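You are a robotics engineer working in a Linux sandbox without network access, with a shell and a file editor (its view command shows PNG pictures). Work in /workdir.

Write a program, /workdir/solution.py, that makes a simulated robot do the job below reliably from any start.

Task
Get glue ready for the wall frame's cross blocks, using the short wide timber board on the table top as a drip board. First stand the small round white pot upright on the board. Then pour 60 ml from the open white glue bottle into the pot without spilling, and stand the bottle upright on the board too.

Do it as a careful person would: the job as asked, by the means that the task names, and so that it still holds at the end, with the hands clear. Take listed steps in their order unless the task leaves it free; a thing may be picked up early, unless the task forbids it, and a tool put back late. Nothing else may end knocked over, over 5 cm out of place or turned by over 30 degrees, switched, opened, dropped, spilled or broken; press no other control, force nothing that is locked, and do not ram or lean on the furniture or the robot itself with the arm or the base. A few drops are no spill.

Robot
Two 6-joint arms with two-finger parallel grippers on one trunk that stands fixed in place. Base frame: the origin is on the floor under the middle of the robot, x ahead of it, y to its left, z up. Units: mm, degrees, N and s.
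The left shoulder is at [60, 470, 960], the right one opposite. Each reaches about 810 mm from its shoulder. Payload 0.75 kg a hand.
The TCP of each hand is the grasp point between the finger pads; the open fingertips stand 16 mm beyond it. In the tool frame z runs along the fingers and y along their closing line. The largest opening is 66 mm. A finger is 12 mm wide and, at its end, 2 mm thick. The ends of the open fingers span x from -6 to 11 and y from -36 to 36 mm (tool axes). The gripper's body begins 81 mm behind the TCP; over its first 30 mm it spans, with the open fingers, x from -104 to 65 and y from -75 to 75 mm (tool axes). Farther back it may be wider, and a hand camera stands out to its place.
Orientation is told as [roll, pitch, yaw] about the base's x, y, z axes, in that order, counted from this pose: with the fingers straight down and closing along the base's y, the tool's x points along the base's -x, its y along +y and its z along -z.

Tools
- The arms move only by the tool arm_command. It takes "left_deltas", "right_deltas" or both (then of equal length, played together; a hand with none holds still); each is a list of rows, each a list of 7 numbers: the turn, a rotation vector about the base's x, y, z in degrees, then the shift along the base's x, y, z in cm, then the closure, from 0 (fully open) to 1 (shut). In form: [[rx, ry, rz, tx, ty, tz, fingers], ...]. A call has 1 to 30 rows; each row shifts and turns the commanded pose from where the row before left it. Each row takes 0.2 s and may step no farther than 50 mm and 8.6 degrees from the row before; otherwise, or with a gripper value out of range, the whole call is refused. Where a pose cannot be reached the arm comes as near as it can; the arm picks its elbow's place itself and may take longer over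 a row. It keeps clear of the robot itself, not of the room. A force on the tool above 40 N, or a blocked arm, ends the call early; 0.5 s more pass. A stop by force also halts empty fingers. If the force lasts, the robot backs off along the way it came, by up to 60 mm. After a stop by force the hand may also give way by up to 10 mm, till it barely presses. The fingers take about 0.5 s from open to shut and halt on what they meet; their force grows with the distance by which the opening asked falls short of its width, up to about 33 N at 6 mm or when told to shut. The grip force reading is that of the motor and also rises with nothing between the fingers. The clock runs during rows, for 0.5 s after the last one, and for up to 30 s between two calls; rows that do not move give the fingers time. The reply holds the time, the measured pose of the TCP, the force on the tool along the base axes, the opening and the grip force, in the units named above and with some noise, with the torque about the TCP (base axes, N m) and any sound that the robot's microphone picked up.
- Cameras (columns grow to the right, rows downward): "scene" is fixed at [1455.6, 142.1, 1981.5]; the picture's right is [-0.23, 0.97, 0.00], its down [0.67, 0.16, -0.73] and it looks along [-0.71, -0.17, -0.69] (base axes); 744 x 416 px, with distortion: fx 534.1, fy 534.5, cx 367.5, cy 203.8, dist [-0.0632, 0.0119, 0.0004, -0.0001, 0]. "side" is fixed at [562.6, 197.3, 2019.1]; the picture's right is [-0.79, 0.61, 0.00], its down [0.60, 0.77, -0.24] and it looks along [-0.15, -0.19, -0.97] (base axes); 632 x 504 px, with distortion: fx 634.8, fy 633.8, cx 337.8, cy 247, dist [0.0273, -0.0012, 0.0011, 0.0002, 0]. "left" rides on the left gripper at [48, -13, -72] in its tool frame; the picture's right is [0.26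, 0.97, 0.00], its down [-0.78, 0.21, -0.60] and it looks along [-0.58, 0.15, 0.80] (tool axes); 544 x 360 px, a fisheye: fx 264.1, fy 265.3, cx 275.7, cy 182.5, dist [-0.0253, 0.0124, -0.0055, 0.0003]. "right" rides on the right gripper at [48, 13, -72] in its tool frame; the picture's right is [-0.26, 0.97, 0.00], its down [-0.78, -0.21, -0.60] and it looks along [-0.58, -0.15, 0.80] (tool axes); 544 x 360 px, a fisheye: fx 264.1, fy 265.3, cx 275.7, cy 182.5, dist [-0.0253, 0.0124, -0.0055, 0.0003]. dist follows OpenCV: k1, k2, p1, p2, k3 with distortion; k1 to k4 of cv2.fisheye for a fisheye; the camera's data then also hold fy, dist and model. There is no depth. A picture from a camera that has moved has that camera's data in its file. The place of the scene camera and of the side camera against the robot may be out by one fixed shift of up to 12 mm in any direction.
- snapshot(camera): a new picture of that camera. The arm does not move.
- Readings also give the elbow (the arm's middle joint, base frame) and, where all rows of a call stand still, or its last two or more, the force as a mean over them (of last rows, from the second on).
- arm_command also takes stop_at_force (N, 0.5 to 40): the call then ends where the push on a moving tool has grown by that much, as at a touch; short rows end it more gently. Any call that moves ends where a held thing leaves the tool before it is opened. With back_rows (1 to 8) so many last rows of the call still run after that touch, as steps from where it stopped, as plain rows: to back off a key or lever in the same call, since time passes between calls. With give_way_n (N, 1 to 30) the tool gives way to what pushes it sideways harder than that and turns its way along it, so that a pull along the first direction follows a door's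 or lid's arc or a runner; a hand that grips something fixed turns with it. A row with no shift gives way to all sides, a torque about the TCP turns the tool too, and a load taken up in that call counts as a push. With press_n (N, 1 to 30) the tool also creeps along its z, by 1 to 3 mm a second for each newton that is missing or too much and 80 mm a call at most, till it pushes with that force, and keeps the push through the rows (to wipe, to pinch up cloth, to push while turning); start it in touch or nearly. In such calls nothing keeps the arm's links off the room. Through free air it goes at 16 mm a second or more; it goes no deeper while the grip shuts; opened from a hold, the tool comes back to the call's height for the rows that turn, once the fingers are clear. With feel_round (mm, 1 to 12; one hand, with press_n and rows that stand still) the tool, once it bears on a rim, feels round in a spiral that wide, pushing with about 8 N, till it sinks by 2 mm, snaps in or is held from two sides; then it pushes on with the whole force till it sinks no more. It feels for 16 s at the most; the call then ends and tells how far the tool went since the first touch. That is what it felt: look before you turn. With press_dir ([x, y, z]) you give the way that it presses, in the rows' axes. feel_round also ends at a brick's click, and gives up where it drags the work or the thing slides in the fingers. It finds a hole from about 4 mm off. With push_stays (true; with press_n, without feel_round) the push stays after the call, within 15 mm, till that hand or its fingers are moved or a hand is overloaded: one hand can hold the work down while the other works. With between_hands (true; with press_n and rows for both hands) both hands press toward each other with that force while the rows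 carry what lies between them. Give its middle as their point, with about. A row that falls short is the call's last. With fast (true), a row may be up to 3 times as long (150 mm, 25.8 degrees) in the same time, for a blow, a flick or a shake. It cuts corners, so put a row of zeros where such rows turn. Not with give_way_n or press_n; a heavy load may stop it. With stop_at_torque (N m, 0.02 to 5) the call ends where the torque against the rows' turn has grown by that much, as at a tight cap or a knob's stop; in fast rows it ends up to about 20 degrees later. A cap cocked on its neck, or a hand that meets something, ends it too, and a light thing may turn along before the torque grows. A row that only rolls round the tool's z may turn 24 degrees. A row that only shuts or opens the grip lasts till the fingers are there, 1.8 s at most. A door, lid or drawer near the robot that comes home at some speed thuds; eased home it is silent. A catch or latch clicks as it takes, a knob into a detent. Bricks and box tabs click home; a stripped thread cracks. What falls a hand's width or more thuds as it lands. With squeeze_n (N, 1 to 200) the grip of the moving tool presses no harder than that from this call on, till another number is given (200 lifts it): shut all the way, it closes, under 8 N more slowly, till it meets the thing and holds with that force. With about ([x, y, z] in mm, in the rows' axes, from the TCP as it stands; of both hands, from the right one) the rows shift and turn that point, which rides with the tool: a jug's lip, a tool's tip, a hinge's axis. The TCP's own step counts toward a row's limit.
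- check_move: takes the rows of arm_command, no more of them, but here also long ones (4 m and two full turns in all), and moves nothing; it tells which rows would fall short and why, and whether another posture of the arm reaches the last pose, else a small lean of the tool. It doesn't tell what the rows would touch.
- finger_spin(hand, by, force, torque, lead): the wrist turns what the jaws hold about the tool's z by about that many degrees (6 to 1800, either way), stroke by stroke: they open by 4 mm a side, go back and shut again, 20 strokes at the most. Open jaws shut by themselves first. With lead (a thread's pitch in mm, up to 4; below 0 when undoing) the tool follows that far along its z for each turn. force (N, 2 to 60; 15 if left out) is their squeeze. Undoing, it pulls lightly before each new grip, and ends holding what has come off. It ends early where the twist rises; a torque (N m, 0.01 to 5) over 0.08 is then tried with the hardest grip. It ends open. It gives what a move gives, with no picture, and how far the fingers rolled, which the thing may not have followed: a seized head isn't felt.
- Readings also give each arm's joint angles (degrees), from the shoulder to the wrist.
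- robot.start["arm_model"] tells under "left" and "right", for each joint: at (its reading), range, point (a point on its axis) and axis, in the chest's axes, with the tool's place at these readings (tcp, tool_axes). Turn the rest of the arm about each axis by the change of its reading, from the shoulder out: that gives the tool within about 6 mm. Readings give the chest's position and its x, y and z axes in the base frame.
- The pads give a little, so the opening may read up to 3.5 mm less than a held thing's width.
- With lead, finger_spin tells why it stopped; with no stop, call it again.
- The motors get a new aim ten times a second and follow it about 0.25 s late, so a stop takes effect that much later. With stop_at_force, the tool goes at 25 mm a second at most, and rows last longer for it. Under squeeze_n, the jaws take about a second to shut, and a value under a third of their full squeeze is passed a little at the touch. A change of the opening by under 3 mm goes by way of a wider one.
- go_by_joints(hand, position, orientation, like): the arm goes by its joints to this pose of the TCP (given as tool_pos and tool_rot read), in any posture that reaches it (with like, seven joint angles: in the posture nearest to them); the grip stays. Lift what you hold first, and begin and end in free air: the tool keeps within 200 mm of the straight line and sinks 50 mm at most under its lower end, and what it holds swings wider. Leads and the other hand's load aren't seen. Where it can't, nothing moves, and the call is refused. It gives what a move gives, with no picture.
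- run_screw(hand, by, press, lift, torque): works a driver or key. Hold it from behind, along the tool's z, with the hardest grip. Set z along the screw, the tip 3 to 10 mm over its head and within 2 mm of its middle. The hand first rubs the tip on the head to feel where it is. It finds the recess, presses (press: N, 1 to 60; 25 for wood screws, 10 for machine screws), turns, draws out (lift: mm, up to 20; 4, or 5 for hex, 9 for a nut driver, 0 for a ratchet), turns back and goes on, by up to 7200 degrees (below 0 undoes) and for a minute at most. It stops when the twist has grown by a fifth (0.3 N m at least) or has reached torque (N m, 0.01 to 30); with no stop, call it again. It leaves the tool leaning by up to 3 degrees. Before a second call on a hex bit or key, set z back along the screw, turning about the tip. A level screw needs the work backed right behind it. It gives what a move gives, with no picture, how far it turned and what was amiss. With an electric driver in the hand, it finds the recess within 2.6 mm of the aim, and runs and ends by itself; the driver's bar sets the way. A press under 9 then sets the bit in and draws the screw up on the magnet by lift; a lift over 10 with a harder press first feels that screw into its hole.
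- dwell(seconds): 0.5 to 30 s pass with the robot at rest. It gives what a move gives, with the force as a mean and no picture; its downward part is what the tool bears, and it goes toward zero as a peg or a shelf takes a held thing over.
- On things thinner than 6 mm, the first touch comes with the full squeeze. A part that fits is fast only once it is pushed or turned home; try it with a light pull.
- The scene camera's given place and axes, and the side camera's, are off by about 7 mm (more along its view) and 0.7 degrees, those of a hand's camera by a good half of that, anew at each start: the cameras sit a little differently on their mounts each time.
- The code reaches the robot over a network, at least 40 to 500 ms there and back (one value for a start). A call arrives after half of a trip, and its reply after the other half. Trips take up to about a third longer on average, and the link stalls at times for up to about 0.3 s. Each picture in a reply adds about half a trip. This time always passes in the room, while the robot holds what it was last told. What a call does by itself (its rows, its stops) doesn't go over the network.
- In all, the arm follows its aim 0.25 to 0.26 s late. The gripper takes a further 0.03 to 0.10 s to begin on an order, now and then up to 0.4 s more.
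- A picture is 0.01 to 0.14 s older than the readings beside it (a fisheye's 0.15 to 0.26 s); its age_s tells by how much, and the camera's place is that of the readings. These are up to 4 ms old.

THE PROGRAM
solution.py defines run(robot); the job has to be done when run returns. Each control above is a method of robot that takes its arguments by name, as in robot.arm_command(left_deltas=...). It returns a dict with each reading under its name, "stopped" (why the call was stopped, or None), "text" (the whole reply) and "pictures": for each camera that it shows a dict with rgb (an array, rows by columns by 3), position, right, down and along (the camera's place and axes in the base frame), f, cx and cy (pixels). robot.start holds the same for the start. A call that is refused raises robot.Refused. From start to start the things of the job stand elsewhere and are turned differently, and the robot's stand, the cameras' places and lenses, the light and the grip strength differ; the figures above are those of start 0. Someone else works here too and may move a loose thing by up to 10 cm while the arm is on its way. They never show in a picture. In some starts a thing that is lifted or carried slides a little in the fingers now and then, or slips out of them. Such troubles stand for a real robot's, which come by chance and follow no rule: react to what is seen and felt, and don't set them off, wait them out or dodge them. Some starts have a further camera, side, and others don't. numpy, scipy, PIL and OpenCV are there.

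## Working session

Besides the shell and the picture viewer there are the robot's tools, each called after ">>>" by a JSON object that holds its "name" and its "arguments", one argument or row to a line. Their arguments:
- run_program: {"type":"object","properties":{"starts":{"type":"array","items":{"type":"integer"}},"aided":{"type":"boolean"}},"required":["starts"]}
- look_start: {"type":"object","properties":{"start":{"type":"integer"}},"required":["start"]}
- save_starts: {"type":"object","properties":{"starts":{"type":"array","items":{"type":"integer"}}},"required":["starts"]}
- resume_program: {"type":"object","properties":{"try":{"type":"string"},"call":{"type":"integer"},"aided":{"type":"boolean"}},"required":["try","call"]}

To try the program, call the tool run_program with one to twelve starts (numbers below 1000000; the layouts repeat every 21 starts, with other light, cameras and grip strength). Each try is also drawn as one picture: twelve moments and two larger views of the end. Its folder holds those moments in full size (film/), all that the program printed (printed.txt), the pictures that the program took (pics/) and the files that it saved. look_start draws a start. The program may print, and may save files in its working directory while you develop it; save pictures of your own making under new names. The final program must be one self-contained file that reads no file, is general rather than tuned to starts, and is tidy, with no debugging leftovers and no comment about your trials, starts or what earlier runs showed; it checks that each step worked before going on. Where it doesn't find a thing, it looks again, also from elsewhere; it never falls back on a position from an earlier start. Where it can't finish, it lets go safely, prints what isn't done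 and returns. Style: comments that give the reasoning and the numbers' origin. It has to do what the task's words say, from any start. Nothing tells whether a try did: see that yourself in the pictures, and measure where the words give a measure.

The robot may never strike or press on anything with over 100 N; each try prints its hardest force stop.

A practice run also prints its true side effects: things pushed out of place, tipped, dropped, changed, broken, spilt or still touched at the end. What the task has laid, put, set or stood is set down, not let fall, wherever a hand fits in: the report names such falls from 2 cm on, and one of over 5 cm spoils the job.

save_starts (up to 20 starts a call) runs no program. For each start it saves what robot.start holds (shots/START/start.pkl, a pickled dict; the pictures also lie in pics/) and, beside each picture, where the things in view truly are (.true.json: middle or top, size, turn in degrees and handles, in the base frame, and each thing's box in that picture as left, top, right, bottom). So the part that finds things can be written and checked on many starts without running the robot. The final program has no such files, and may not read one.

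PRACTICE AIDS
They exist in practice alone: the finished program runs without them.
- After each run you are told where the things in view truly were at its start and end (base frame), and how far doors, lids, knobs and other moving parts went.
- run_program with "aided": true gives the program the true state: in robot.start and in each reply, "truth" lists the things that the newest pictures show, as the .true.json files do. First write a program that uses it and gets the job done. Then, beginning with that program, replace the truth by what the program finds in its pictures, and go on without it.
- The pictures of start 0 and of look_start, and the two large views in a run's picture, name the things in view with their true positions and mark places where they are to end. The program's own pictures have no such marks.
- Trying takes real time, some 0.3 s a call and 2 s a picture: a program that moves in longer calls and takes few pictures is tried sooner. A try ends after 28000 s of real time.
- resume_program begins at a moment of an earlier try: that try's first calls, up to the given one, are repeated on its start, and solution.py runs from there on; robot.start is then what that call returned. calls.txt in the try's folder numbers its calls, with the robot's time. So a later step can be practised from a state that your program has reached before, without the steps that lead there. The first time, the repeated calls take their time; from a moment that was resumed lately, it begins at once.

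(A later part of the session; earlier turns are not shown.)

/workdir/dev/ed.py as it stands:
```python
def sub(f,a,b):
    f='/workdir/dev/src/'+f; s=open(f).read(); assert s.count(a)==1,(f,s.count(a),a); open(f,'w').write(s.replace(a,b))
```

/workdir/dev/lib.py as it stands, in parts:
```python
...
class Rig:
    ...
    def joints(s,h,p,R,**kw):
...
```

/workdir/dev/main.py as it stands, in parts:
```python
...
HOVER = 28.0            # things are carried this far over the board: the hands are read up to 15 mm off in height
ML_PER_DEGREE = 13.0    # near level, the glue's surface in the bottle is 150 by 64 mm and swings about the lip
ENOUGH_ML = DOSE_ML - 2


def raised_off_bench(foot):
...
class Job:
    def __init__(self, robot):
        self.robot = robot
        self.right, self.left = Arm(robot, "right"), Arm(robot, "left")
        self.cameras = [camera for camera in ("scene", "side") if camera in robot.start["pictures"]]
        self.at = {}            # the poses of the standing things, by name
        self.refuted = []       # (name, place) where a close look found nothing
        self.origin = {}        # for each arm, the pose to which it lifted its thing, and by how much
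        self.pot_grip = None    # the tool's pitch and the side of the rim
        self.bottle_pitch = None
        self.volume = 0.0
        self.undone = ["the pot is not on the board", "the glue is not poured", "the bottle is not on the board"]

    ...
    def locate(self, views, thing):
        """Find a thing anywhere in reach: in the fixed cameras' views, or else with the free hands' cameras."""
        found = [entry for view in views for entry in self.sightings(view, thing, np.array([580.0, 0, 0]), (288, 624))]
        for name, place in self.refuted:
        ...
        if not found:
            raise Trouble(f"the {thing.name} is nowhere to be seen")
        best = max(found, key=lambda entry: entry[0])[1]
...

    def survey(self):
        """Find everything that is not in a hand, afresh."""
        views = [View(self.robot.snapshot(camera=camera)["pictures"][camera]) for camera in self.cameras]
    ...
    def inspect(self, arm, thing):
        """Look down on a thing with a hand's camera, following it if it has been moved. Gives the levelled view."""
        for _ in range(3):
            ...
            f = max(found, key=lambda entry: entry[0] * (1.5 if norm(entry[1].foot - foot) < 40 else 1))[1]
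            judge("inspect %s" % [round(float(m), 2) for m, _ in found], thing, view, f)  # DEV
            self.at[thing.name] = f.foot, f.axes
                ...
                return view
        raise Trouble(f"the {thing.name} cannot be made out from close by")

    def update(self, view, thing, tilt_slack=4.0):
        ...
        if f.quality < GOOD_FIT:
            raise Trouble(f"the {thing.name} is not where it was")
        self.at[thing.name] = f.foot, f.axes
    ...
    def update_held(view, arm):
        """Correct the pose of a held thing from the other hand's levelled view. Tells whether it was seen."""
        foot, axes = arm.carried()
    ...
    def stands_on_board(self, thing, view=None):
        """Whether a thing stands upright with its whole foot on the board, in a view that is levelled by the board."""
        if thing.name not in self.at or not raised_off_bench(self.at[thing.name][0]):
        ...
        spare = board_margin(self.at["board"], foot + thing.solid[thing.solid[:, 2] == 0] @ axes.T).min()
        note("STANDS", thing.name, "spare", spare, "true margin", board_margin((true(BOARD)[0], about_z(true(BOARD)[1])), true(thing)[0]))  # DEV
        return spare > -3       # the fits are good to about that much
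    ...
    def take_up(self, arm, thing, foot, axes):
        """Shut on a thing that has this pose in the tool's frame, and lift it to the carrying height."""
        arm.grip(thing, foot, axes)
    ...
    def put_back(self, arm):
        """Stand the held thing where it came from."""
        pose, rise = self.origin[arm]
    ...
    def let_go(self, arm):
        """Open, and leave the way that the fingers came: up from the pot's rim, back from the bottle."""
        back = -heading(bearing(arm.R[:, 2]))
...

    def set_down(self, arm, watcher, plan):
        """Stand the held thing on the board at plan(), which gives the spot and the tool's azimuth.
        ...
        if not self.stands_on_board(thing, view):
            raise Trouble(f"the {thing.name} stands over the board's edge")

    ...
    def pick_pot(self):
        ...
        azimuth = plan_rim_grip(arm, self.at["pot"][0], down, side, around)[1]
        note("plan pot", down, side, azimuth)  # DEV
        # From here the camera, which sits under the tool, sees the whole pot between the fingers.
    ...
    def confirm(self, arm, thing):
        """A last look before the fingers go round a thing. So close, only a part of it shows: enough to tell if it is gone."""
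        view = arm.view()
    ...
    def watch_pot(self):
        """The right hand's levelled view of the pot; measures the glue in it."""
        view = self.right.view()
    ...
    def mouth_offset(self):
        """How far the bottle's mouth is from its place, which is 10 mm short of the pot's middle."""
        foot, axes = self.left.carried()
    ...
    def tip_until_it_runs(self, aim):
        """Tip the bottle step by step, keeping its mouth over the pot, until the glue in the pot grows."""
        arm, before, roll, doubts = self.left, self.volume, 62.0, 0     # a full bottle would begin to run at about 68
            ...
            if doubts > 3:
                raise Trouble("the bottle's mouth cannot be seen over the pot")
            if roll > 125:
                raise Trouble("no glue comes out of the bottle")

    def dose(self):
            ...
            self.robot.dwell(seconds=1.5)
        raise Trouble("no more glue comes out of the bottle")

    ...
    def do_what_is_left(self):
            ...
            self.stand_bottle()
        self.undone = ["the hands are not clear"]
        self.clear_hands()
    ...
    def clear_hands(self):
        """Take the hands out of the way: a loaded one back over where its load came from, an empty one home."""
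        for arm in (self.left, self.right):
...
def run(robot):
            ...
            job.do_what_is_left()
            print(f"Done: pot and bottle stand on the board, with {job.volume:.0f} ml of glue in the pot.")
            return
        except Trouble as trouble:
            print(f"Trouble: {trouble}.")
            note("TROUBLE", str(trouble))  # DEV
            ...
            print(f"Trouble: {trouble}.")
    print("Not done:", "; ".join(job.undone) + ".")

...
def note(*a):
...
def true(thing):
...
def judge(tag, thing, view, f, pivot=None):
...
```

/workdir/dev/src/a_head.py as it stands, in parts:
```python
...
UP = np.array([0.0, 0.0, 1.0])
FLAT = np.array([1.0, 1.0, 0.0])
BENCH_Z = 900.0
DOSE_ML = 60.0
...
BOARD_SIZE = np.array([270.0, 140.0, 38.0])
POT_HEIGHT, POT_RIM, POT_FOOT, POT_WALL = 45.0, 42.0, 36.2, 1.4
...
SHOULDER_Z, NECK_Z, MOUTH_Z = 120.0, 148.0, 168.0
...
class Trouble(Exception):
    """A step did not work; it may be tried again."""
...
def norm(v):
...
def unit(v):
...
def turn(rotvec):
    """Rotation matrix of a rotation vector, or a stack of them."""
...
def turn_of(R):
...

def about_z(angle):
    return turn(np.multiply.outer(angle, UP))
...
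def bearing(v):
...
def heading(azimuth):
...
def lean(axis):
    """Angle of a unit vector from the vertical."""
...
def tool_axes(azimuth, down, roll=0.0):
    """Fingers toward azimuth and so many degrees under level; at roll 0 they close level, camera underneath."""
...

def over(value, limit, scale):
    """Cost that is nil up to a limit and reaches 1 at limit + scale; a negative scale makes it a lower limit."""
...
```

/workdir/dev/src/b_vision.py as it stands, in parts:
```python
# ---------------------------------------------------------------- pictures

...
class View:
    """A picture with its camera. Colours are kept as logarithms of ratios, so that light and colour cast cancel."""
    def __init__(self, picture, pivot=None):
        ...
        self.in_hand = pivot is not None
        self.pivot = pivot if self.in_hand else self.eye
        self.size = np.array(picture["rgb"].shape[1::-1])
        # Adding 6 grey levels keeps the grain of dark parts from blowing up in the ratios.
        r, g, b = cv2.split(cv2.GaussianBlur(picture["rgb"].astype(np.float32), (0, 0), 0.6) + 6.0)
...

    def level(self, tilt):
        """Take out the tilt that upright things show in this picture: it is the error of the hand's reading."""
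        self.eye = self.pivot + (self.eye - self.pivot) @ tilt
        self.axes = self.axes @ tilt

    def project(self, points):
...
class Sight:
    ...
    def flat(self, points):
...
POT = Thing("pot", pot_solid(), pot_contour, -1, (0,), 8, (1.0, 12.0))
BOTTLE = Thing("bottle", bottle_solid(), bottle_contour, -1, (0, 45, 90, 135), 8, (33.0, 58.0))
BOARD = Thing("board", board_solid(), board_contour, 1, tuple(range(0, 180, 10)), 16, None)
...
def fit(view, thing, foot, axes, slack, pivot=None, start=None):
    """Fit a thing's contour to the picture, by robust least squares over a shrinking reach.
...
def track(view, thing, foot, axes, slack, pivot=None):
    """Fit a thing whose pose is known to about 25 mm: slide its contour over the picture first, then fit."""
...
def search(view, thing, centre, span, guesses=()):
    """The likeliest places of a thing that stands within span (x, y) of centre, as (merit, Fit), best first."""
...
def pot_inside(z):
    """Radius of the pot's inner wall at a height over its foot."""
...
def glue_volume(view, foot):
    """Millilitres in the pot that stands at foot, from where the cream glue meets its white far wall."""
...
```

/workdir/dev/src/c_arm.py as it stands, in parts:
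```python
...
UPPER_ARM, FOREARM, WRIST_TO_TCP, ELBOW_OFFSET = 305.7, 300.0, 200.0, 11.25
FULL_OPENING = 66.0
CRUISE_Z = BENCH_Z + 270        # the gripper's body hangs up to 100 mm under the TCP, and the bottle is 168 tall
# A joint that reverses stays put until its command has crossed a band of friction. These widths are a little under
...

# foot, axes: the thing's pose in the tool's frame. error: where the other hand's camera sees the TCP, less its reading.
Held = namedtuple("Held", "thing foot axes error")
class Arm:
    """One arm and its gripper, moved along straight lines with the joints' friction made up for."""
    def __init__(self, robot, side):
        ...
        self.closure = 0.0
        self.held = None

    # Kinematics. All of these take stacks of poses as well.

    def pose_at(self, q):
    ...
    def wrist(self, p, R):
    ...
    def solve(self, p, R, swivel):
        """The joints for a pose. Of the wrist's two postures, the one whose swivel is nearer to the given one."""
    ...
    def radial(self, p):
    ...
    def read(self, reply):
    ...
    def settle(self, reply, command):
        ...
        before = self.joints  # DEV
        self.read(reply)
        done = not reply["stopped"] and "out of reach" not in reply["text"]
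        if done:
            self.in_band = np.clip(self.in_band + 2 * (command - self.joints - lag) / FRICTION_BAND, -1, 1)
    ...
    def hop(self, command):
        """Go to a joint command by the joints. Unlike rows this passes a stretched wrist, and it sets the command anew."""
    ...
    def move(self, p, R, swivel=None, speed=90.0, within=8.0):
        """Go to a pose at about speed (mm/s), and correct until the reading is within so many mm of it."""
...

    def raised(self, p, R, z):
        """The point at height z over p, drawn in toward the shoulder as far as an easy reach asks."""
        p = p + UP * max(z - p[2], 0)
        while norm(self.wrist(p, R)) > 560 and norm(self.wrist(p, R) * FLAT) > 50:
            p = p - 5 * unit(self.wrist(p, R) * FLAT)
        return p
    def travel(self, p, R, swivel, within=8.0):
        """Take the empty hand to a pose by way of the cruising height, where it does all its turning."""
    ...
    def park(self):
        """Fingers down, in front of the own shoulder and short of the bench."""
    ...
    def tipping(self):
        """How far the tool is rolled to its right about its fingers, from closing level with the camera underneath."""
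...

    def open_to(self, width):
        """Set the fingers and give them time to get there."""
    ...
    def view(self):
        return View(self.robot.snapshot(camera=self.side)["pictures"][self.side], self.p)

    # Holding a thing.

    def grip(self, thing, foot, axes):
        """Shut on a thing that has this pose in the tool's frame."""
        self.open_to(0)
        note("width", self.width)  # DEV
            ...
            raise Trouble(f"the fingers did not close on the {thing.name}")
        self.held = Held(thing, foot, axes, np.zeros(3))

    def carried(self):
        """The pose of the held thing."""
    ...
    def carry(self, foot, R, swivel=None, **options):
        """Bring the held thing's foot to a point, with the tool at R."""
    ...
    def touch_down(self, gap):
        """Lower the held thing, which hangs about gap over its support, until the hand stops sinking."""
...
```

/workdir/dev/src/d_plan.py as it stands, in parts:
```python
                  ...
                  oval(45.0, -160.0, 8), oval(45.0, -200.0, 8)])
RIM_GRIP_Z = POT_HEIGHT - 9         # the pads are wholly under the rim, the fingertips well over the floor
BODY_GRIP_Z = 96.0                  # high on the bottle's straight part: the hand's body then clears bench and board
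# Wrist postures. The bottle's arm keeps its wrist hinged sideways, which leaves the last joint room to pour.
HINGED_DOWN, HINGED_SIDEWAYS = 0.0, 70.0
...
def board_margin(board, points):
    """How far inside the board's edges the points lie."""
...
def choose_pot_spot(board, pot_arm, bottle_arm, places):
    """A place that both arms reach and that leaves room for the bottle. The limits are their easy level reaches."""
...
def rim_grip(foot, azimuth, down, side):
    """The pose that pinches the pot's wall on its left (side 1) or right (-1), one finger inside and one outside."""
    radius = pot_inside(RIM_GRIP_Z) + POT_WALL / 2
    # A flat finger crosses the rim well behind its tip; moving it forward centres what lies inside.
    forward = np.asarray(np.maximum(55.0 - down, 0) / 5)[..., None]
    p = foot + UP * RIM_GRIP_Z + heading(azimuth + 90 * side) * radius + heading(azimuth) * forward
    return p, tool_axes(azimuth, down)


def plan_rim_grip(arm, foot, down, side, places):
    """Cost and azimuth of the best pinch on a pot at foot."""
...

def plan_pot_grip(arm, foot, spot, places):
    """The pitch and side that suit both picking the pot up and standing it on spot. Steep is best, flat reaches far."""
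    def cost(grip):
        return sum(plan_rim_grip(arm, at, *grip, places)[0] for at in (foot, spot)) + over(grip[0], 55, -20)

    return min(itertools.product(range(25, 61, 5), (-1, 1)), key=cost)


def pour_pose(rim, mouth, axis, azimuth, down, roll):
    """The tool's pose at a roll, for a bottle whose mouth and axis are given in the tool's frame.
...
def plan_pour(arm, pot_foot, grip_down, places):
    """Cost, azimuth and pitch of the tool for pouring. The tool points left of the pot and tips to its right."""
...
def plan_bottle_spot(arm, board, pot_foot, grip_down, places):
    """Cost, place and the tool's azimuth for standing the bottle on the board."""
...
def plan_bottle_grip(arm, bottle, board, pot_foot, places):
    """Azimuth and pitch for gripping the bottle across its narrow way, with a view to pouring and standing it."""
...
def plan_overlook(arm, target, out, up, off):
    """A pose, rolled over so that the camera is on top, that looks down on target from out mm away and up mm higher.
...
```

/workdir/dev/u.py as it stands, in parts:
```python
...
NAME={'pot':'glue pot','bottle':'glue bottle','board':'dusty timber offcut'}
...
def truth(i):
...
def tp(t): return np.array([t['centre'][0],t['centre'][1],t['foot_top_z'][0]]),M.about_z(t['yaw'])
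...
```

View /workdir/start0/pics/000_scene.png

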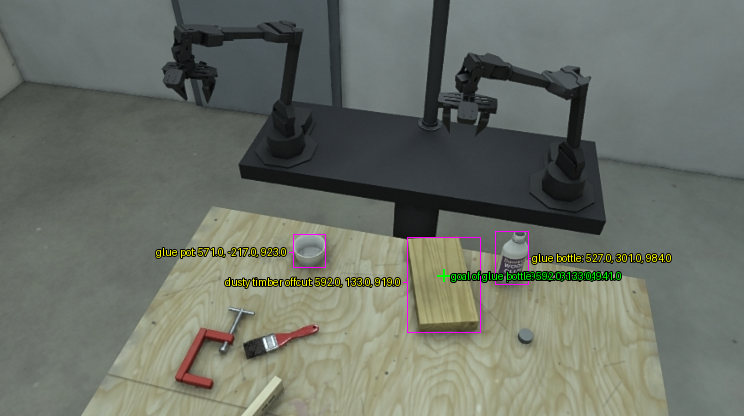

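```bash
cd /workdir/dev; cp -r src src_bak3; cat > e1.py <<'EOF'
from ed import sub
# ---- vision
sub('b_vision.py','''        self.pivot = pivot if self.in_hand else self.eye
''','''        self.pivot = pivot if self.in_hand else self.eye
        self.levelled = False
''')
sub('b_vision.py','''    def level(self, tilt):
        """Take out the tilt that upright things show in this picture: it is the error of the hand's reading."""
        self.eye = self.pivot + (self.eye - self.pivot) @ tilt
        self.axes = self.axes @ tilt
''','''    def level(self, found, z):
        """Shift and turn the camera so that a fitted thing stands upright at height z, and give that pose.

        The tilt and the height that a standing thing seems to have are the errors of the hand's reading.
        """
        rise = (z - found.foot[2]) * UP
        self.eye = self.pivot + (self.eye - self.pivot) @ found.tilt + rise
        self.pivot, self.axes, self.levelled = self.pivot + rise, self.axes @ found.tilt, True
        return found.foot + rise, found.axes
''')
# ---- arm
sub('c_arm.py','''        self.held = None

    # Kinematics.''','''        self.held = None
        self.last_view = None           # as long as the arm has not moved since

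    # Kinematics.''')
sub('c_arm.py','''        self.read(reply)
        done =''','''        self.read(reply)
        self.last_view = None
        done =''')
sub('c_arm.py','''        return View(self.robot.snapshot(camera=self.side)["pictures"][self.side], self.p)
''','''        """A new picture. While the arm stands still, its camera keeps the pose to which it has been levelled."""
        view, old = View(self.robot.snapshot(camera=self.side)["pictures"][self.side], self.p), self.last_view
        if old:
            view.eye, view.axes, view.pivot, view.levelled = old.eye, old.axes, old.pivot, old.levelled
        self.last_view = view
        return view
''')
sub('c_arm.py','''    def grip(self, thing, foot, axes):
        """Shut on a thing that has this pose in the tool's frame."""
''','''    def grip(self, thing, foot, axes, error):
        """Shut on a thing that has this pose in the tool's frame."""
''')
sub('c_arm.py','Held(thing, foot, axes, np.zeros(3))','Held(thing, foot, axes, error)')
sub('c_arm.py','''# foot, axes: the thing's pose in the tool's frame. error: where the other hand's camera sees the TCP, less its reading.''',
'''# foot, axes: the thing's pose in the tool's frame. error: where a levelled view shows the TCP, less its reading.''')
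sub('c_arm.py','''    def raised(self, p, R, z):
        """The point at height z over p, drawn in toward the shoulder as far as an easy reach asks."""
        p = p + UP * max(z - p[2], 0)
        while norm(self.wrist(p, R)) > 560 and norm(self.wrist(p, R) * FLAT) > 50:
''','''    def raised(self, p, R, z, stretch=560):
        """The point at height z over p, drawn in toward the shoulder as far as the arm's stretch asks."""
        p = p + UP * max(z - p[2], 0)
        while norm(self.wrist(p, R)) > stretch and norm(self.wrist(p, R) * FLAT) > 50:
''')
sub('c_arm.py','''    def open_to(self, width):''','''    def rise(self, by):
        """Go up by that much, and as little back as the arm's reach allows."""
        self.move(self.raised(self.p, self.R, self.p[2] + by, FAR_STRETCH), self.R, speed=60, within=12)

    def open_to(self, width):''')
sub('c_arm.py','''FULL_OPENING = 66.0
''','''FAR_STRETCH = 585.0             # shoulder to wrist; from here to the full 606 mm the arm grows weak and inexact
FULL_OPENING = 66.0
''')
sub('a_head.py','''def over(value''','''def azimuth_of(R):
    """The way that a tool faces, from its closing line: that also holds with the fingers straight down."""
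    return bearing(R[:, 1]) - 90


def over(value''')
# ---- plan
sub('d_plan.py','''RIM_GRIP_Z = POT_HEIGHT - 9         # the pads are wholly under the rim, the fingertips well over the floor
''','')
sub('d_plan.py','''    radius = pot_inside(RIM_GRIP_Z) + POT_WALL / 2
    # A flat finger crosses the rim well behind its tip; moving it forward centres what lies inside.
    forward = np.asarray(np.maximum(55.0 - down, 0) / 5)[..., None]
    p = foot + UP * RIM_GRIP_Z + heading(azimuth + 90 * side) * radius + heading(azimuth) * forward
    return p, tool_axes(azimuth, down)
''','''    # The fingers widen toward the hand, and the flatter they lie the sooner their lower edge meets the rim behind
    # the pinch. So they go in a little ahead of the pot's middle, and less deep when flat.
    z = POT_HEIGHT + np.interp(down, [30, 45, 55], [3, -2, -7])
    p = foot + UP * z + heading(azimuth + 90 * side) * (POT_RIM - 2.5) + heading(azimuth) * 6
    return p, turn(-7 * side * heading(azimuth)) @ tool_axes(azimuth, down)       # the wall flares by 7 degrees
''')
sub('d_plan.py','''def plan_pot_grip(arm, foot, spot, places):
    """The pitch and side that suit both picking the pot up and standing it on spot. Steep is best, flat reaches far."""
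    def cost(grip):
        return sum(plan_rim_grip(arm, at, *grip, places)[0] for at in (foot, spot)) + over(grip[0], 55, -20)

    return min(itertools.product(range(25, 61, 5), (-1, 1)), key=cost)
''','''def plan_pot_landing(arm, spot, down, side, places):
    """Cost, azimuth and slant for standing the pot on spot.

    To reach a far spot the fingers are raised by slant. The pot then lands on the edge of its foot and settles,
    being much wider than its centre of mass is high.
    """
    plans = []
    for slant in range(0, 26, 5):
        cost, azimuth = plan_rim_grip(arm, spot + UP * HOVER, down - slant, side, places)
        plans.append((cost + (slant / 10)**2, azimuth, slant))
    return min(plans)


def plan_pot_grip(arm, foot, spot, places):
    """The pitch and side that suit both picking the pot up and standing it on spot. Steep is safe, flat reaches far."""
    def cost(grip):
        return (plan_rim_grip(arm, foot, *grip, places)[0] + plan_pot_landing(arm, spot, *grip, places)[0]
                + over(grip[0], 62, -15) + over(grip[0], 55, -3.5))

    return min(itertools.product(range(25, 66, 5), (-1, 1)), key=cost)
''')
sub('d_plan.py','''# Wrist postures.''','''HOVER = 28.0                        # things are carried this far over the board: heights are read up to 20 mm off
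# Wrist postures.''')
sub('b_vision.py','(33.0, 58.0))','(33.0, 50.0))')
EOF
python3 e1.py
cat > src/e_job.py <<'EOF'
# ---------------------------------------------------------------- the job

# Search merit and fit quality: true finds score about 0.3 to 0.5 in both, look-alikes 0.2 at most.
GOOD_MERIT, GOOD_FIT = 0.14, 0.22
BOARD_Z = BENCH_Z + BOARD_SIZE[2]
ML_PER_DEGREE = 13.0    # near level, the glue's surface in the bottle is 150 by 64 mm and swings about the lip
ENOUGH_ML = DOSE_ML - 2


class Job:
    def __init__(self, robot):
        self.robot = robot
        self.right, self.left = Arm(robot, "right"), Arm(robot, "left")
        self.cameras = [camera for camera in ("scene", "side") if camera in robot.start["pictures"]]
        self.at = {}            # the poses of the standing things, by name
        self.refuted = {}       # the places where a close look has just found nothing, by name
        self.origin = {}        # for each arm, the pose to which it lifted its thing, and by how much
        self.pot_grip = None    # the tool's pitch and the side of the rim
        self.bottle_pitch = None
        self.volume = 0.0
        self.undone = ["the pot is not on the board", "the glue is not poured", "the bottle is not on the board"]

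    def places(self, *things):
        return [(thing, *self.at[thing.name]) for thing in things if thing.name in self.at]

    def support(self, thing, foot):
        """The height at which a thing stands at that place."""
        return BOARD_Z if thing is not BOARD and board_margin(self.at["board"], foot) > 0 else BENCH_Z

    # Looking.

    def sightings(self, view, thing, centre, span, last):
        """Good finds of a thing round centre or on the board, as (merit, Fit). Those near its last pose count more."""
        areas = [(centre * FLAT + UP * BENCH_Z, span)]
        if thing is not BOARD and norm((self.at["board"][0] - centre) * FLAT) < max(span) + BOARD_SIZE[0] / 2:
            areas.append((self.at["board"][0] * FLAT + UP * BOARD_Z, (144, 144)))
        others = [foot for other, foot, _ in self.places(POT, BOTTLE) if thing is not other and thing is not BOARD]
        found = []
        for middle, half in areas:
            for merit, f in search(view, thing, middle, half, [last] if last and last[0][2] == middle[2] else []):
                free = all(norm((f.foot - other) * FLAT) > 55 for other in others)
                if merit > GOOD_MERIT and free and self.support(thing, f.foot) == middle[2]:
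                    found.append((merit * (1.5 if last and norm((f.foot - last[0]) * FLAT) < 40 else 1), f))
        return found

    def locate(self, views, thing, last):
        """Find a thing anywhere in reach: in the fixed cameras' views, or else with the free hands' cameras."""
        found = [entry for view in views for entry in self.sightings(view, thing, np.array([580.0, 0, 0]), (288, 624), last)]
        if thing.name in self.refuted:
            place = self.refuted.pop(thing.name)
            found = [entry for entry in found if norm((entry[1].foot - place) * FLAT) > 40]
        for arm, y in ((self.right, -150), (self.left, 150), (self.right, -400), (self.left, 400)):
            if not found and not arm.held:
                centre = np.array([580.0, y, BENCH_Z])
                arm.travel(*plan_overlook(arm, centre, 200, 360, 22), within=30)
                found = self.sightings(arm.view(), thing, centre, (240, 240), last)
                arm.park()
        if not found:
            raise Trouble(f"the {thing.name} is nowhere to be seen")
        best = max(found, key=lambda entry: entry[0])[1]
        foot = np.mean([f.foot for _, f in found if norm(f.foot - best.foot) < 25], 0)
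        self.at[thing.name] = foot * FLAT + UP * self.support(thing, best.foot), best.axes
        note("located", thing.name, self.at[thing.name][0] - true(thing)[0], [round(float(m), 2) for m, _ in found])  # DEV

    def survey(self):
        """Find everything that is not in a hand, afresh."""
        views = [View(self.robot.snapshot(camera=camera)["pictures"][camera]) for camera in self.cameras]
        before, self.at = self.at, {}
        for thing, in_hand in ((BOARD, None), (POT, self.right.held), (BOTTLE, self.left.held)):
            if not in_hand:
                self.locate(views, thing, before.get(thing.name))

    def inspect(self, arm, thing):
        """Look down on a thing with a hand's camera, following it if it has been moved. Gives the levelled view."""
        for _ in range(3):
            foot, axes = self.at[thing.name]
            # From high enough to clear the bottle.
            stance = (190, 290, 22) if thing is BOARD else (165, 250, 32)
            arm.travel(*plan_overlook(arm, foot + UP * thing.solid[:, 2].max() / 2, *stance), within=20)
            view = arm.view()
            found = self.sightings(view, thing, foot, (144, 144), (foot, axes))
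            if not found:
                self.refuted[thing.name] = foot
                break
            f = max(found, key=lambda entry: entry[0])[1]
            judge("inspect %s" % [round(float(m), 2) for m, _ in found], thing, view, f)  # DEV
            self.at[thing.name] = view.level(f, self.support(thing, f.foot))
            if norm(f.foot - foot) < 60:
                return view
        raise Trouble(f"the {thing.name} cannot be made out from close by")

    def update(self, view, thing):
        """Correct the pose of a standing thing from a hand's view, and level the view by it. Gives the fit."""
        foot, axes = self.at[thing.name]
        f = track(view, thing, foot, axes, (15, 15, 1.5, 0.4, 0.4, 6) if view.levelled else (15, 15, 10, 4, 4, 6))
        judge("update", thing, view, f)  # DEV
        if f.quality < GOOD_FIT:
            raise Trouble(f"the {thing.name} is not where it was")
        self.at[thing.name] = view.level(f, foot[2])
        return f

    @staticmethod
    def confirm(arm, thing, found):
        """A last look before the fingers go round a thing. So close, only a part of it shows: enough to tell if it is gone."""
        view = arm.view()
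        f = track(view, thing, found.foot, found.axes, (15, 15, 5, 4, 4, 6))
        judge("confirm", thing, view, f)  # DEV
        if f.quality < 0.7 * GOOD_FIT or norm((f.foot - found.foot) * FLAT) > 14:
            raise Trouble(f"the {thing.name} is not where it was")

    @staticmethod
    def update_held(view, arm):
        """Correct the pose of a held thing from the other hand's levelled view. Tells whether it was seen."""
        held, pivot = arm.held, arm.p + arm.held.error
        foot, axes = arm.carried()
        # A thing can swing about the fingers' closing line, so if it is not found at once it is sought swung too.
        for swing in (0, 15, -15, 30, -30):
            swung = turn(swing * arm.R[:, 1])
            start = pivot + swung @ (foot - pivot)
            tried = track(view, held.thing, start, swung @ axes, (12, 12, 10, 5, 5, 8), pivot)
            if not swing or tried.quality > f.quality + 0.03:
                f, shift, in_tool = tried, tried.tilt @ (tried.foot - start), arm.R.T @ tried.tilt @ swung
            if f.quality > 1.5 * GOOD_FIT:
                break
        judge("held %d" % swing, held.thing, view, f, pivot)  # DEV
        if f.quality < GOOD_FIT:
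            return False
        arm.held = Held(held.thing, in_tool @ arm.R @ held.foot, arm.R.T @ f.tilt @ f.axes, held.error + shift)
        return True

    def stands_on_board(self, thing, view=None):
        """Whether a thing stands upright with its whole foot on the board, in a view that is levelled by the board."""
        if thing.name not in self.at or self.at[thing.name][0][2] != BOARD_Z:
            return False
        self.update(view or self.inspect(self.right, BOARD), thing)
        foot, axes = self.at[thing.name]
        spare = board_margin(self.at["board"], foot + thing.solid[thing.solid[:, 2] == 0] @ axes.T).min()
        note("STANDS", thing.name, "spare", spare, "true margin", board_margin((true(BOARD)[0], about_z(true(BOARD)[1])), true(thing)[0]))  # DEV
        return spare > -3       # the fits are good to about that much

    # Taking up and setting down.

    def take_up(self, arm, thing, foot, axes, found):
        """Shut on a thing that has this pose in the tool's frame, and lift it to the carrying height."""
        z = self.at[thing.name][0][2]
        arm.grip(thing, foot, axes, (z - found.foot[2]) * UP)
        del self.at[thing.name]
        rise = BOARD_Z + HOVER - z
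        self.origin[arm] = (arm.raised(arm.p, arm.R, arm.p[2] + rise, FAR_STRETCH), arm.R, arm.joints[3]), rise
        arm.rise(rise)

    def put_back(self, arm):
        """Stand the held thing where it came from."""
        pose, rise = self.origin[arm]
        arm.move(*pose, speed=60, within=5)
        arm.touch_down(rise)
        self.let_go(arm)

    def let_go(self, arm):
        """Open, and leave the way that the fingers came: up from the pot's rim, back from the bottle."""
        if arm is self.right:
            arm.open_to(14)     # a leaning pot slides gently down between the fingers
            arm.open_to(36)     # wider, and the inner finger would meet the wall as the pot narrows
            arm.rise(45)
        else:
            arm.open_to(FULL_OPENING)
            arm.shift(-75 * heading(azimuth_of(arm.R)) + 10 * UP, speed=60, within=15)
        arm.closure = 0.0

    def set_down(self, arm, watcher, plan):
        """Stand the held thing on the board at plan(), which gives the spot, the tool's azimuth and the thing's slant.

        The other hand's camera sees thing and board together, so that neither arm's error matters.
        """
        thing, seen = arm.held.thing, False
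        for _ in range(5):
            spot, azimuth, slant = plan()
            foot, axes = arm.carried()
            # Turn the thing upright, however it has come to sit in the fingers.
            R = turn(turn_between(axes[:, 2], UP)) @ arm.R
            R = turn(-slant * heading(azimuth + 90)) @ about_z(azimuth - azimuth_of(R)) @ R
            note("set_down", spot + HOVER * UP - foot, "lean", lean(axes[:, 2]), true(thing)[2], "slant", slant, "error", arm.held.error, "margin", board_margin(self.at["board"], spot))  # DEV
            if seen and norm((spot - foot) * FLAT) < 6 and norm(turn_of(R @ arm.R.T)) < 6:
                break
            arm.carry(spot + HOVER * UP, R, HINGED_DOWN if thing is POT else HINGED_SIDEWAYS, speed=80, within=4)
            view = watcher.view()
            self.update(view, BOARD)
            seen = self.update_held(view, arm)
        foot, axes = arm.carried()
        arm.touch_down((foot + thing.solid @ axes.T)[:, 2].min() - BOARD_Z)
        self.at[thing.name] = foot * FLAT + BOARD_Z * UP, about_z(bearing(axes[:, 0]))
        self.let_go(arm)
        view = watcher.view()
        self.update(view, BOARD)
        if not self.stands_on_board(thing, view):
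            raise Trouble(f"the {thing.name} stands over the board's edge")

    # The pot.

    def pot_spot(self):
        return choose_pot_spot(self.at["board"], self.right, self.left, self.places(BOTTLE))

    def pick_pot(self):
        arm, around = self.right, self.places(BOARD, BOTTLE)
        self.inspect(arm, POT)
        foot = self.at["pot"][0]
        self.pot_grip = down, side = plan_pot_grip(arm, foot, self.pot_spot(), around)
        azimuth = plan_rim_grip(arm, foot, down, side, around)[1]
        note("plan pot", down, side, azimuth)  # DEV
        # From here the camera, which sits under the tool, sees the whole pot between the fingers.
        arm.travel(foot - 70 * heading(azimuth) + 85 * UP, tool_axes(azimuth, np.clip(down, 45, 60)), HINGED_DOWN)
        found = self.update(arm.view(), POT)
        p, R = rim_grip(found.foot, azimuth, down, side)
        R = found.tilt @ R
        arm.closure = 1 - 44 / FULL_OPENING
        arm.move(arm.raised(p, R, p[2] + 40, FAR_STRETCH + 10), R, HINGED_DOWN, within=5)
        self.confirm(arm, POT, found)
        arm.move(p, R, speed=50, within=4)
        arm.view()  # DEV
        self.take_up(arm, POT, arm.R.T @ found.tilt @ (found.foot - arm.p), arm.R.T @ found.tilt, found)

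    def stand_pot(self):
        if self.left.held:      # its camera is needed
            self.put_back(self.left)
        self.inspect(self.left, BOARD)
        if not self.right.held:
            self.pick_pot()

        def plan():
            spot = self.pot_spot()
            return spot, *plan_pot_landing(self.right, spot, *self.pot_grip, self.places(BOARD, BOTTLE))[1:]

        self.set_down(self.right, self.left, plan)

    # The bottle.

    def pick_bottle(self):
        arm = self.left
        self.inspect(arm, BOTTLE)
        azimuth, down = plan_bottle_grip(arm, self.at["bottle"], self.at["board"], self.at["pot"][0], self.places(BOARD, POT))
        self.bottle_pitch, R = down, tool_axes(azimuth, down)
        arm.travel(self.at["bottle"][0] + BODY_GRIP_Z * UP - 110 * heading(azimuth), R, HINGED_SIDEWAYS)
        for back in (60, -2):       # at 60 mm the fingertips are still short of the bottle
            found = self.update(arm.view(), BOTTLE)
            arm.move(found.foot + BODY_GRIP_Z * UP - back * heading(azimuth), found.tilt @ R, speed=50, within=4)
        arm.view()  # DEV
        # The fingers centre the bottle and turn its long axis their way.
        self.take_up(arm, BOTTLE, R.T @ (found.foot - arm.p) * [1, 0, 1], R.T @ about_z(azimuth), found)

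    def stand_bottle(self):
        arm = self.left
        if not arm.held:
            self.pick_bottle()

        def plan():
            return *plan_bottle_spot(arm, self.at["board"], self.at["pot"][0], self.bottle_pitch, self.places(BOARD, POT))[1:], 0

        self.right.travel(*plan_overlook(self.right, plan()[0] + 80 * UP, 230, 190, 32), within=20)
        view = self.right.view()
        self.update(view, BOARD)
        self.update(view, POT)
        self.set_down(arm, self.right, plan)

    # The glue.

    def watch_pot(self):
        """The right hand's levelled view of the pot; measures the glue in it."""
        view = self.right.view()
        self.update(view, POT)
        self.volume = glue_volume(view, self.at["pot"][0])
        return view

    def pouring_pose(self, aim, roll):
        held = self.left.held
        axis = held.axes[:, 2]
        return pour_pose(self.at["pot"][0] + POT_HEIGHT * UP - held.error, held.foot + MOUTH_Z * axis, axis, *aim, roll)

    def mouth_offset(self):
        """How far the bottle's mouth is from its place, which is 10 mm short of the pot's middle."""
        foot, axes = self.left.carried()
        return (foot + MOUTH_Z * axes[:, 2] + 10 * unit(axes[:, 2] * FLAT) - self.at["pot"][0]) * FLAT

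    def tip_until_it_runs(self, aim):
        """Tip the bottle step by step, keeping its mouth over the pot, until the glue in the pot grows."""
        arm, before, roll, doubts = self.left, self.volume, SAFE_ROLL, 0
        spare = 25      # the loaded arm sags by up to that much unseen
        while True:
            p, R = self.pouring_pose(aim, roll)
            arm.move(p + spare * UP, R, speed=50, within=5)
            seen = self.update_held(self.watch_pot(), arm)
            tilt = lean(arm.carried()[1][:, 2])
            note("roll", roll, "tilt", tilt, true(BOTTLE)[2], "mouth", self.mouth_offset(), "error", arm.held.error, "ml", self.volume)  # DEV
            if self.volume > before + (2 if before else 0):
                return
            if seen and norm(self.mouth_offset()) < 12:
                # Near level, a step lets out half a dose at the most.
                roll, doubts = roll + (6.0 if tilt < 72 else DOSE_ML / 2 / ML_PER_DEGREE), 0
            else:
                doubts += 1
            spare = 0 if seen else spare
            if doubts > 3:
                raise Trouble("the bottle's mouth cannot be seen over the pot")
            if roll > 125:
                raise Trouble("no glue comes out of the bottle")

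    def dose(self, last):
        """Pour in pulses, beginning with the bottle just running; last is what the pot held before it ran.

        Falling glue heaps up in the pot and hides 5 to 10 ml, so the bottle is tipped back for each measurement.
        A pulse lets out a good half of what stands over the lip; the rest is allowed for in the next one.
        """
        arm = self.left
        depth = arm.tipping()
        for _ in range(16):
            arm.roll(depth - 9 - arm.tipping(), 5.0)
            self.robot.dwell(seconds=0.8)
            seen = self.update_held(self.watch_pot(), arm)
            missing, gained = DOSE_ML - self.volume, max(self.volume - last, 0)
            note("ML", self.volume, "depth", depth, "mouth", self.mouth_offset())  # DEV
            if self.volume > ENOUGH_ML:
                return
            if seen and norm(self.mouth_offset()) > 15:     # the bottle has slid in the fingers
                arm.shift(-self.mouth_offset(), speed=40, within=4)
            # Never more than 5 ml too much stands over the lip, so even runny glue cannot overshoot by more.
            depth += np.clip((min(1.6 * missing, missing + 5) - 0.8 * gained) / ML_PER_DEGREE, -1.5, 2.3)
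            last = self.volume
            arm.roll(depth - arm.tipping(), 2.0)
            note("pulse", arm.tipping(), true(BOTTLE)[2])  # DEV
            self.robot.dwell(seconds=1.5)
        raise Trouble("no more glue comes out of the bottle")

    def pour(self):
        arm = self.left
        if not arm.held:
            self.pick_bottle()
        self.right.travel(*plan_overlook(self.right, self.at["pot"][0] + 50 * UP, 135, 165, 32))
        self.watch_pot()
        before = self.volume
        if before > ENOUGH_ML:
            return
        aim = plan_pour(arm, self.at["pot"][0], self.bottle_pitch, self.places(BOARD, POT))[1:]
        # The foot dips by 15 mm on the way between upright and tipped.
        beside = self.at["pot"][0] + 120 * heading(aim[0] + 90) + (HOVER + 20) * UP, tool_axes(aim[0], self.bottle_pitch)
        arm.carry(*beside, HINGED_SIDEWAYS)
        try:
            self.tip_until_it_runs(aim)
            self.dose(before)
        finally:
            if arm.held:    # stop the glue first, and let the last drip fall into the pot
                arm.roll(min(SAFE_ROLL - arm.tipping(), 0), 6.0)
                arm.carry(*beside, speed=60, within=12)

    # The whole.

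    def do_what_is_left(self):
        self.survey()
        if not self.stands_on_board(POT):
            self.stand_pot()
        self.undone = ["the glue is not poured", "the bottle is not on the board"]
        if self.volume <= ENOUGH_ML:
            self.pour()
        self.undone = ["the bottle is not on the board"]
        if not self.stands_on_board(BOTTLE):
            self.stand_bottle()
        self.undone = ["the hands are not clear"]
        self.clear_hands()
        self.undone = ["pot and bottle could not both be seen on the board at the end"]
        self.survey()
        if any(foot[2] != BOARD_Z for _, foot, _ in self.places(POT, BOTTLE)):
            raise Trouble("something has left the board")

    def clear_hands(self):
        """Take the hands out of the way: a loaded one back over where its load came from, an empty one home."""
        for arm in (self.left, self.right):
            if arm.held:
                arm.move(*self.origin[arm][0], speed=60, within=15)
            else:
                if arm.closure > 0.9 or arm.p[2] < BENCH_Z + 140:
                    self.let_go(arm)
                arm.closure = 0.0
                arm.park()


def run(robot):
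    job = Job(robot)
    for attempt in range(7):
        try:
            if attempt:
                job.clear_hands()
            else:       # this makes the commanded poses known
                job.left.hop(job.left.joints)
                job.right.hop(job.right.joints)
            job.do_what_is_left()
            print(f"Done: pot and bottle stand on the board, with {job.volume:.0f} ml of glue in the pot.")
            return
        except Trouble as trouble:
            print(f"Trouble: {trouble}.")
            note("TROUBLE", str(trouble))  # DEV
    for arm in (job.left, job.right):
        try:
            if arm.held:
                job.put_back(arm)
            arm.park()
        except Trouble as trouble:
            print(f"Trouble: {trouble}.")
    print("Not done:", "; ".join(job.undone) + ".")
EOF
cat > e2.py <<'EOF'
from ed import sub
sub('e_job.py','''ENOUGH_ML = DOSE_ML - 2
''','''ENOUGH_ML = DOSE_ML - 2
SAFE_ROLL = 62.0        # even a nearly full bottle would not run before about 68 degrees
''')
sub('a_head.py','''def about_z(angle):''','''def turn_between(a, b):
    """Rotation vector of the least turn from one unit vector to another."""
    axis = np.cross(a, b)
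    return np.degrees(np.arctan2(norm(axis), a @ b)) * axis / (norm(axis) + 1e-9)


def about_z(angle):''')
sub('b_vision.py',"        return found.foot + rise, found.axes\n","        return found.foot * FLAT + z * UP, found.axes\n")
EOF
python3 e2.py; python3 build.py dev
cat > t3.py <<'EOF'
from u import *
class Rb: pass
for i in range(21):
    rb=Rb(); rb.start=start(i); R_,L_=M.Arm(rb,'right'),M.Arm(rb,'left'); th=truth(i); b=tp(th[NAME['board']]); po=tp(th['glue pot']); bo=tp(th['glue bottle'])
    pl=[(M.BOARD,*b),(M.BOTTLE,*bo)]
    spot=M.choose_pot_spot(b,R_,L_,pl[1:]); t=time.time(); g=M.plan_pot_grip(R_,po[0],spot,pl); t=time.time()-t
    c,az=M.plan_rim_grip(R_,po[0],*g,pl); p,R=M.rim_grip(po[0],az,*g); c2,az2,sl=M.plan_pot_landing(R_,spot,*g,pl); p2,R2=M.rim_grip(spot+M.HOVER*M.UP,az2,g[0]-sl,g[1])
    print(i,g,'pick %.1f turn %d stretch %d'%(c,az-R_.radial(po[0]),M.norm(R_.wrist(p,R))),R_.solve(p,R,0),'land %.1f turn %d slant %d stretch %d'%(c2,az2-R_.radial(spot),sl,M.norm(R_.wrist(p2,R2))),R_.solve(p2,R2,0),'%.1fs'%t)
EOF
python3 t3.py
```

```text
0 (55, -1) pick 0.0 turn 0 stretch 486 [ 19.   37.   73.3  16.8  36.6 -15.7] land 6.4 turn -15 slant 20 stretch 585 [ 50.   58.7  30.  -12.4  37.   23.6] 0.1s
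1 (60, -1) pick 0.0 turn 0 stretch 518 [  7.4  42.3  62.4  13.2  46.7 -11.7] land 0.1 turn -10 slant 0 stretch 560 [40.5 45.3 44.6  4.  59.6  6. ] 0.1s
2 (55, 1) pick 0.0 turn 0 stretch 518 [ 35.9  43.4  62.4 -14.9  40.7  13. ] land 1.4 turn 15 slant 10 stretch 564 [ 47.7  49.3  42.5   6.2  43.  -18.5] 0.1s
3 (65, -1) pick 0.0 turn 0 stretch 451 [  9.   28.3  83.5  14.   45.  -14.7] land 0.0 turn 0 slant 0 stretch 540 [34.8 39.  53.6 10.5 63.5 -8.3] 0.1s
4 (55, -1) pick 0.0 turn 0 stretch 468 [  6.5  33.7  78.6  17.9  34.7 -17.2] land 4.7 turn -20 slant 15 stretch 584 [ 49.2  57.4  30.1 -15.5  44.1  29.4] 0.1s
5 (45, 1) pick 5.3 turn 20 stretch 592 [ 30.   66.1  24.   12.3  45.8 -27.2] land 0.3 turn 10 slant 5 stretch 555 [ 48.3  48.1  46.9   1.4  34.7 -10.9] 0.1s
6 (65, -1) pick 0.0 turn 0 stretch 437 [  0.2  25.6  87.5  14.5  43.8 -15.6] land 0.0 turn 0 slant 0 stretch 405 [ 28.5   9.2  95.9  13.6  52.  -15.1] 0.1s
7 (65, -1) pick 0.0 turn 0 stretch 450 [ 16.5  28.1  83.8  14.   44.9 -14.8] land 0.0 turn 0 slant 0 stretch 550 [33.9 41.6 49.2 10.2 65.2 -7.8] 0.1s
8 (55, -1) pick 0.0 turn 0 stretch 527 [ 16.4  45.3  59.   14.4  42.1 -12.3] land 0.0 turn -5 slant 0 stretch 557 [34.7 45.4 46.1  7.5 53.6 -0.9] 0.1s
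9 (55, 1) pick 0.0 turn 0 stretch 550 [ 23.3  50.7  49.4 -13.1  46.1  10.4] land 0.5 turn 15 slant 5 stretch 561 [ 39.3  47.3  44.3   3.6  48.  -16.3] 0.1s
10 (55, -1) pick 0.0 turn 0 stretch 494 [ 14.2  38.5  70.6  16.3  37.6 -15. ] land 5.6 turn -15 slant 20 stretch 578 [ 43.5  56.3  34.3 -12.9  35.1  24.3] 0.1s
11 (55, -1) pick 0.0 turn 0 stretch 534 [ 14.7  47.1  55.9  13.9  43.4 -11.7] land 1.5 turn -15 slant 10 stretch 567 [43.5 50.3 40.9 -6.1 43.7 18.5] 0.1s
12 (55, -1) pick 0.0 turn 0 stretch 517 [ 23.6  43.3  62.6  14.9  40.7 -13.1] land 3.9 turn -15 slant 15 stretch 579 [50.6 55.4 33.8 -8.9 41.1 20.7] 0.1s
13 (65, -1) pick 0.0 turn 0 stretch 447 [ 17.5  27.5  84.8  14.1  44.6 -15. ] land 0.0 turn -5 slant 0 stretch 553 [33.9 42.4 48.   7.6 64.8 -1.4] 0.1s
14 (55, -1) pick 0.0 turn 0 stretch 386 [ -0.8  19.1 100.6  23.9  28.4 -25.2] land 1.5 turn -15 slant 10 stretch 567 [34.7 50.3 40.8 -6.1 43.8 18.4] 0.1s
15 (60, -1) pick 0.0 turn 0 stretch 406 [ -1.4  21.1  95.6  18.4  35.6 -19.8] land 0.0 turn 0 slant 0 stretch 544 [32.8 40.9 51.9 11.2 58.3 -8.5] 0.1s
16 (55, -1) pick 0.0 turn 0 stretch 455 [ 26.8  31.2  82.5  18.8  33.4 -18.4] land 1.9 turn -20 slant 10 stretch 571 [ 43.6  51.4  38.9 -12.3  45.7  27.2] 0.1s
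17 (60, -1) pick 0.0 turn 0 stretch 544 [  8.9  48.3  52.1  12.1  50.9 -10. ] land 0.0 turn 0 slant 0 stretch 540 [36.4 40.  53.5 11.3 57.7 -8.7] 0.1s
18 (60, -1) pick 0.0 turn 0 stretch 407 [  2.   21.2  95.5  18.4  35.7 -19.7] land 0.1 turn -10 slant 0 stretch 555 [34.7 43.7 47.2  4.1 58.6  5.8] 0.1s
19 (55, -1) pick 0.0 turn 0 stretch 521 [ 16.5  44.1  61.1  14.7  41.3 -12.7] land 5.7 turn -15 slant 20 stretch 579 [ 43.4  56.7  33.6 -12.8  35.4  24.2] 0.1s
20 (55, -1) pick 0.0 turn 0 stretch 521 [ 23.2  44.1  61.1  14.7  41.3 -12.7] land 6.7 turn -15 slant 20 stretch 587 [ 46.2  59.5  28.4 -12.2  37.8  23.4] 0.1s
```

>>> {"name": "run_program", "arguments": {
  "starts": [0,5,2,9],
  "aided": true
}}

```text
start 0: the program ran to its end; ended at 254 s after 134 calls; force stops 0; side effects: none; picture: runs/019_start0/film.png
truly, at the start (base frame, mm): glue pot middle [571.0, -217.0, 923.0], turned -109.0 degrees; dusty timber offcut middle [592.0, 133.0, 919.0], turned 16.0 degrees; glue bottle middle [527.0, 301.0, 984.0], turned 109.0 degrees
truly, at the end (base frame, mm): glue pot middle [507.0, 95.0, 961.0], turned -103.0 degrees; dusty timber offcut middle [592.0, 133.0, 919.0], turned 16.0 degrees; glue bottle middle [625.0, 142.0, 1022.0], turned 169.0 degrees
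truly, parts that move: clamp screw turns from 0 (shut) to 5400 (open) degrees: 0 at the start, 0 to 0 on the way, 0 at the end; clamp pad slides from 0 (shut) to 60 (open) mm: 0 at the start, 0 to 0 on the way, 0 at the end
Done: pot and bottle stand on the board, with 58 ml of glue in the pot.

start 5: the program ran to its end; ended at 282 s after 148 calls; force stops 0; side effects: none; picture: runs/019_start5/film.png
truly, at the start (base frame, mm): glue pot middle [693.0, -114.0, 923.0], turned -175.0 degrees; dusty timber offcut middle [540.0, 72.0, 919.0], turned -90.0 degrees; glue bottle middle [571.0, 257.0, 984.0], turned -83.0 degrees
truly, at the end (base frame, mm): glue pot middle [537.0, 4.0, 961.0], turned -148.0 degrees; dusty timber offcut middle [540.0, 72.0, 919.0], turned -90.0 degrees; glue bottle middle [549.0, 129.0, 1022.0], turned -16.0 degrees
truly, parts that move: clamp screw turns from 0 (shut) to 5400 (open) degrees: 0 at the start, 0 to 0 on the way, 0 at the end; clamp pad slides from 0 (shut) to 60 (open) mm: 0 at the start, 0 to 0 on the way, 0 at the end
Done: pot and bottle stand on the board, with 62 ml of glue in the pot.

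start 2: the program ran to its end; ended at 446 s after 198 calls; force stops 0; side effects: none; picture: runs/019_start2/film.png
truly, at the start (base frame, mm): glue pot middle [588.0, -177.0, 923.0], turned -85.0 degrees; dusty timber offcut middle [527.0, 65.0, 919.0], turned 98.0 degrees; glue bottle middle [593.0, 402.0, 984.0], turned -72.0 degrees
truly, at the end (base frame, mm): glue pot middle [533.0, 10.0, 961.0], turned -93.0 degrees; dusty timber offcut middle [527.0, 65.0, 919.0], turned 98.0 degrees; glue bottle middle [528.0, 133.0, 1022.0], turned -17.0 degrees
truly, parts that move: clamp screw turns from 0 (shut) to 5400 (open) degrees: 0 at the start, 0 to 0 on the way, 0 at the end; clamp pad slides from 0 (shut) to 60 (open) mm: 0 at the start, 0 to 0 on the way, 0 at the end
Trouble: the bottle is not where it was.
Trouble: the board cannot be made out from close by.
Trouble: the board cannot be made out from close by.
Trouble: the board cannot be made out from close by.
Trouble: the board cannot be made out from close by.
Trouble: the board cannot be made out from close by.
Trouble: the board cannot be made out from close by.
Not done: the bottle is not on the board.

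start 9: the program ran to its end; ended at 374 s after 173 calls; force stops 0; side effects: none; picture: runs/019_start9/film.png
truly, at the start (base frame, mm): glue pot middle [670.0, -285.0, 923.0], turned -16.0 degrees; dusty timber offcut middle [670.0, -62.0, 919.0], turned 21.0 degrees; glue bottle middle [617.0, 288.0, 984.0], turned -153.0 degrees
truly, at the end (base frame, mm): glue pot middle [589.0, -80.0, 961.0], turned 35.0 degrees; dusty timber offcut middle [670.0, -62.0, 919.0], turned 21.0 degrees; glue bottle middle [623.0, 281.0, 984.0], turned -154.0 degrees
truly, parts that move: clamp screw turns from 0 (shut) to 5400 (open) degrees: 0 at the start, 0 to 0 on the way, 0 at the end; clamp pad slides from 0 (shut) to 60 (open) mm: 0 at the start, 0 to 0 on the way, 0 at the end
Trouble: the left arm cannot reach the place.
Trouble: the left arm cannot reach the place.
Trouble: the left arm cannot reach the place.
Trouble: the left arm cannot reach the place.
Trouble: the left arm cannot reach the place.
Trouble: the left arm cannot reach the place.
Trouble: the left arm cannot reach the place.
Not done: the bottle is not on the board.
```

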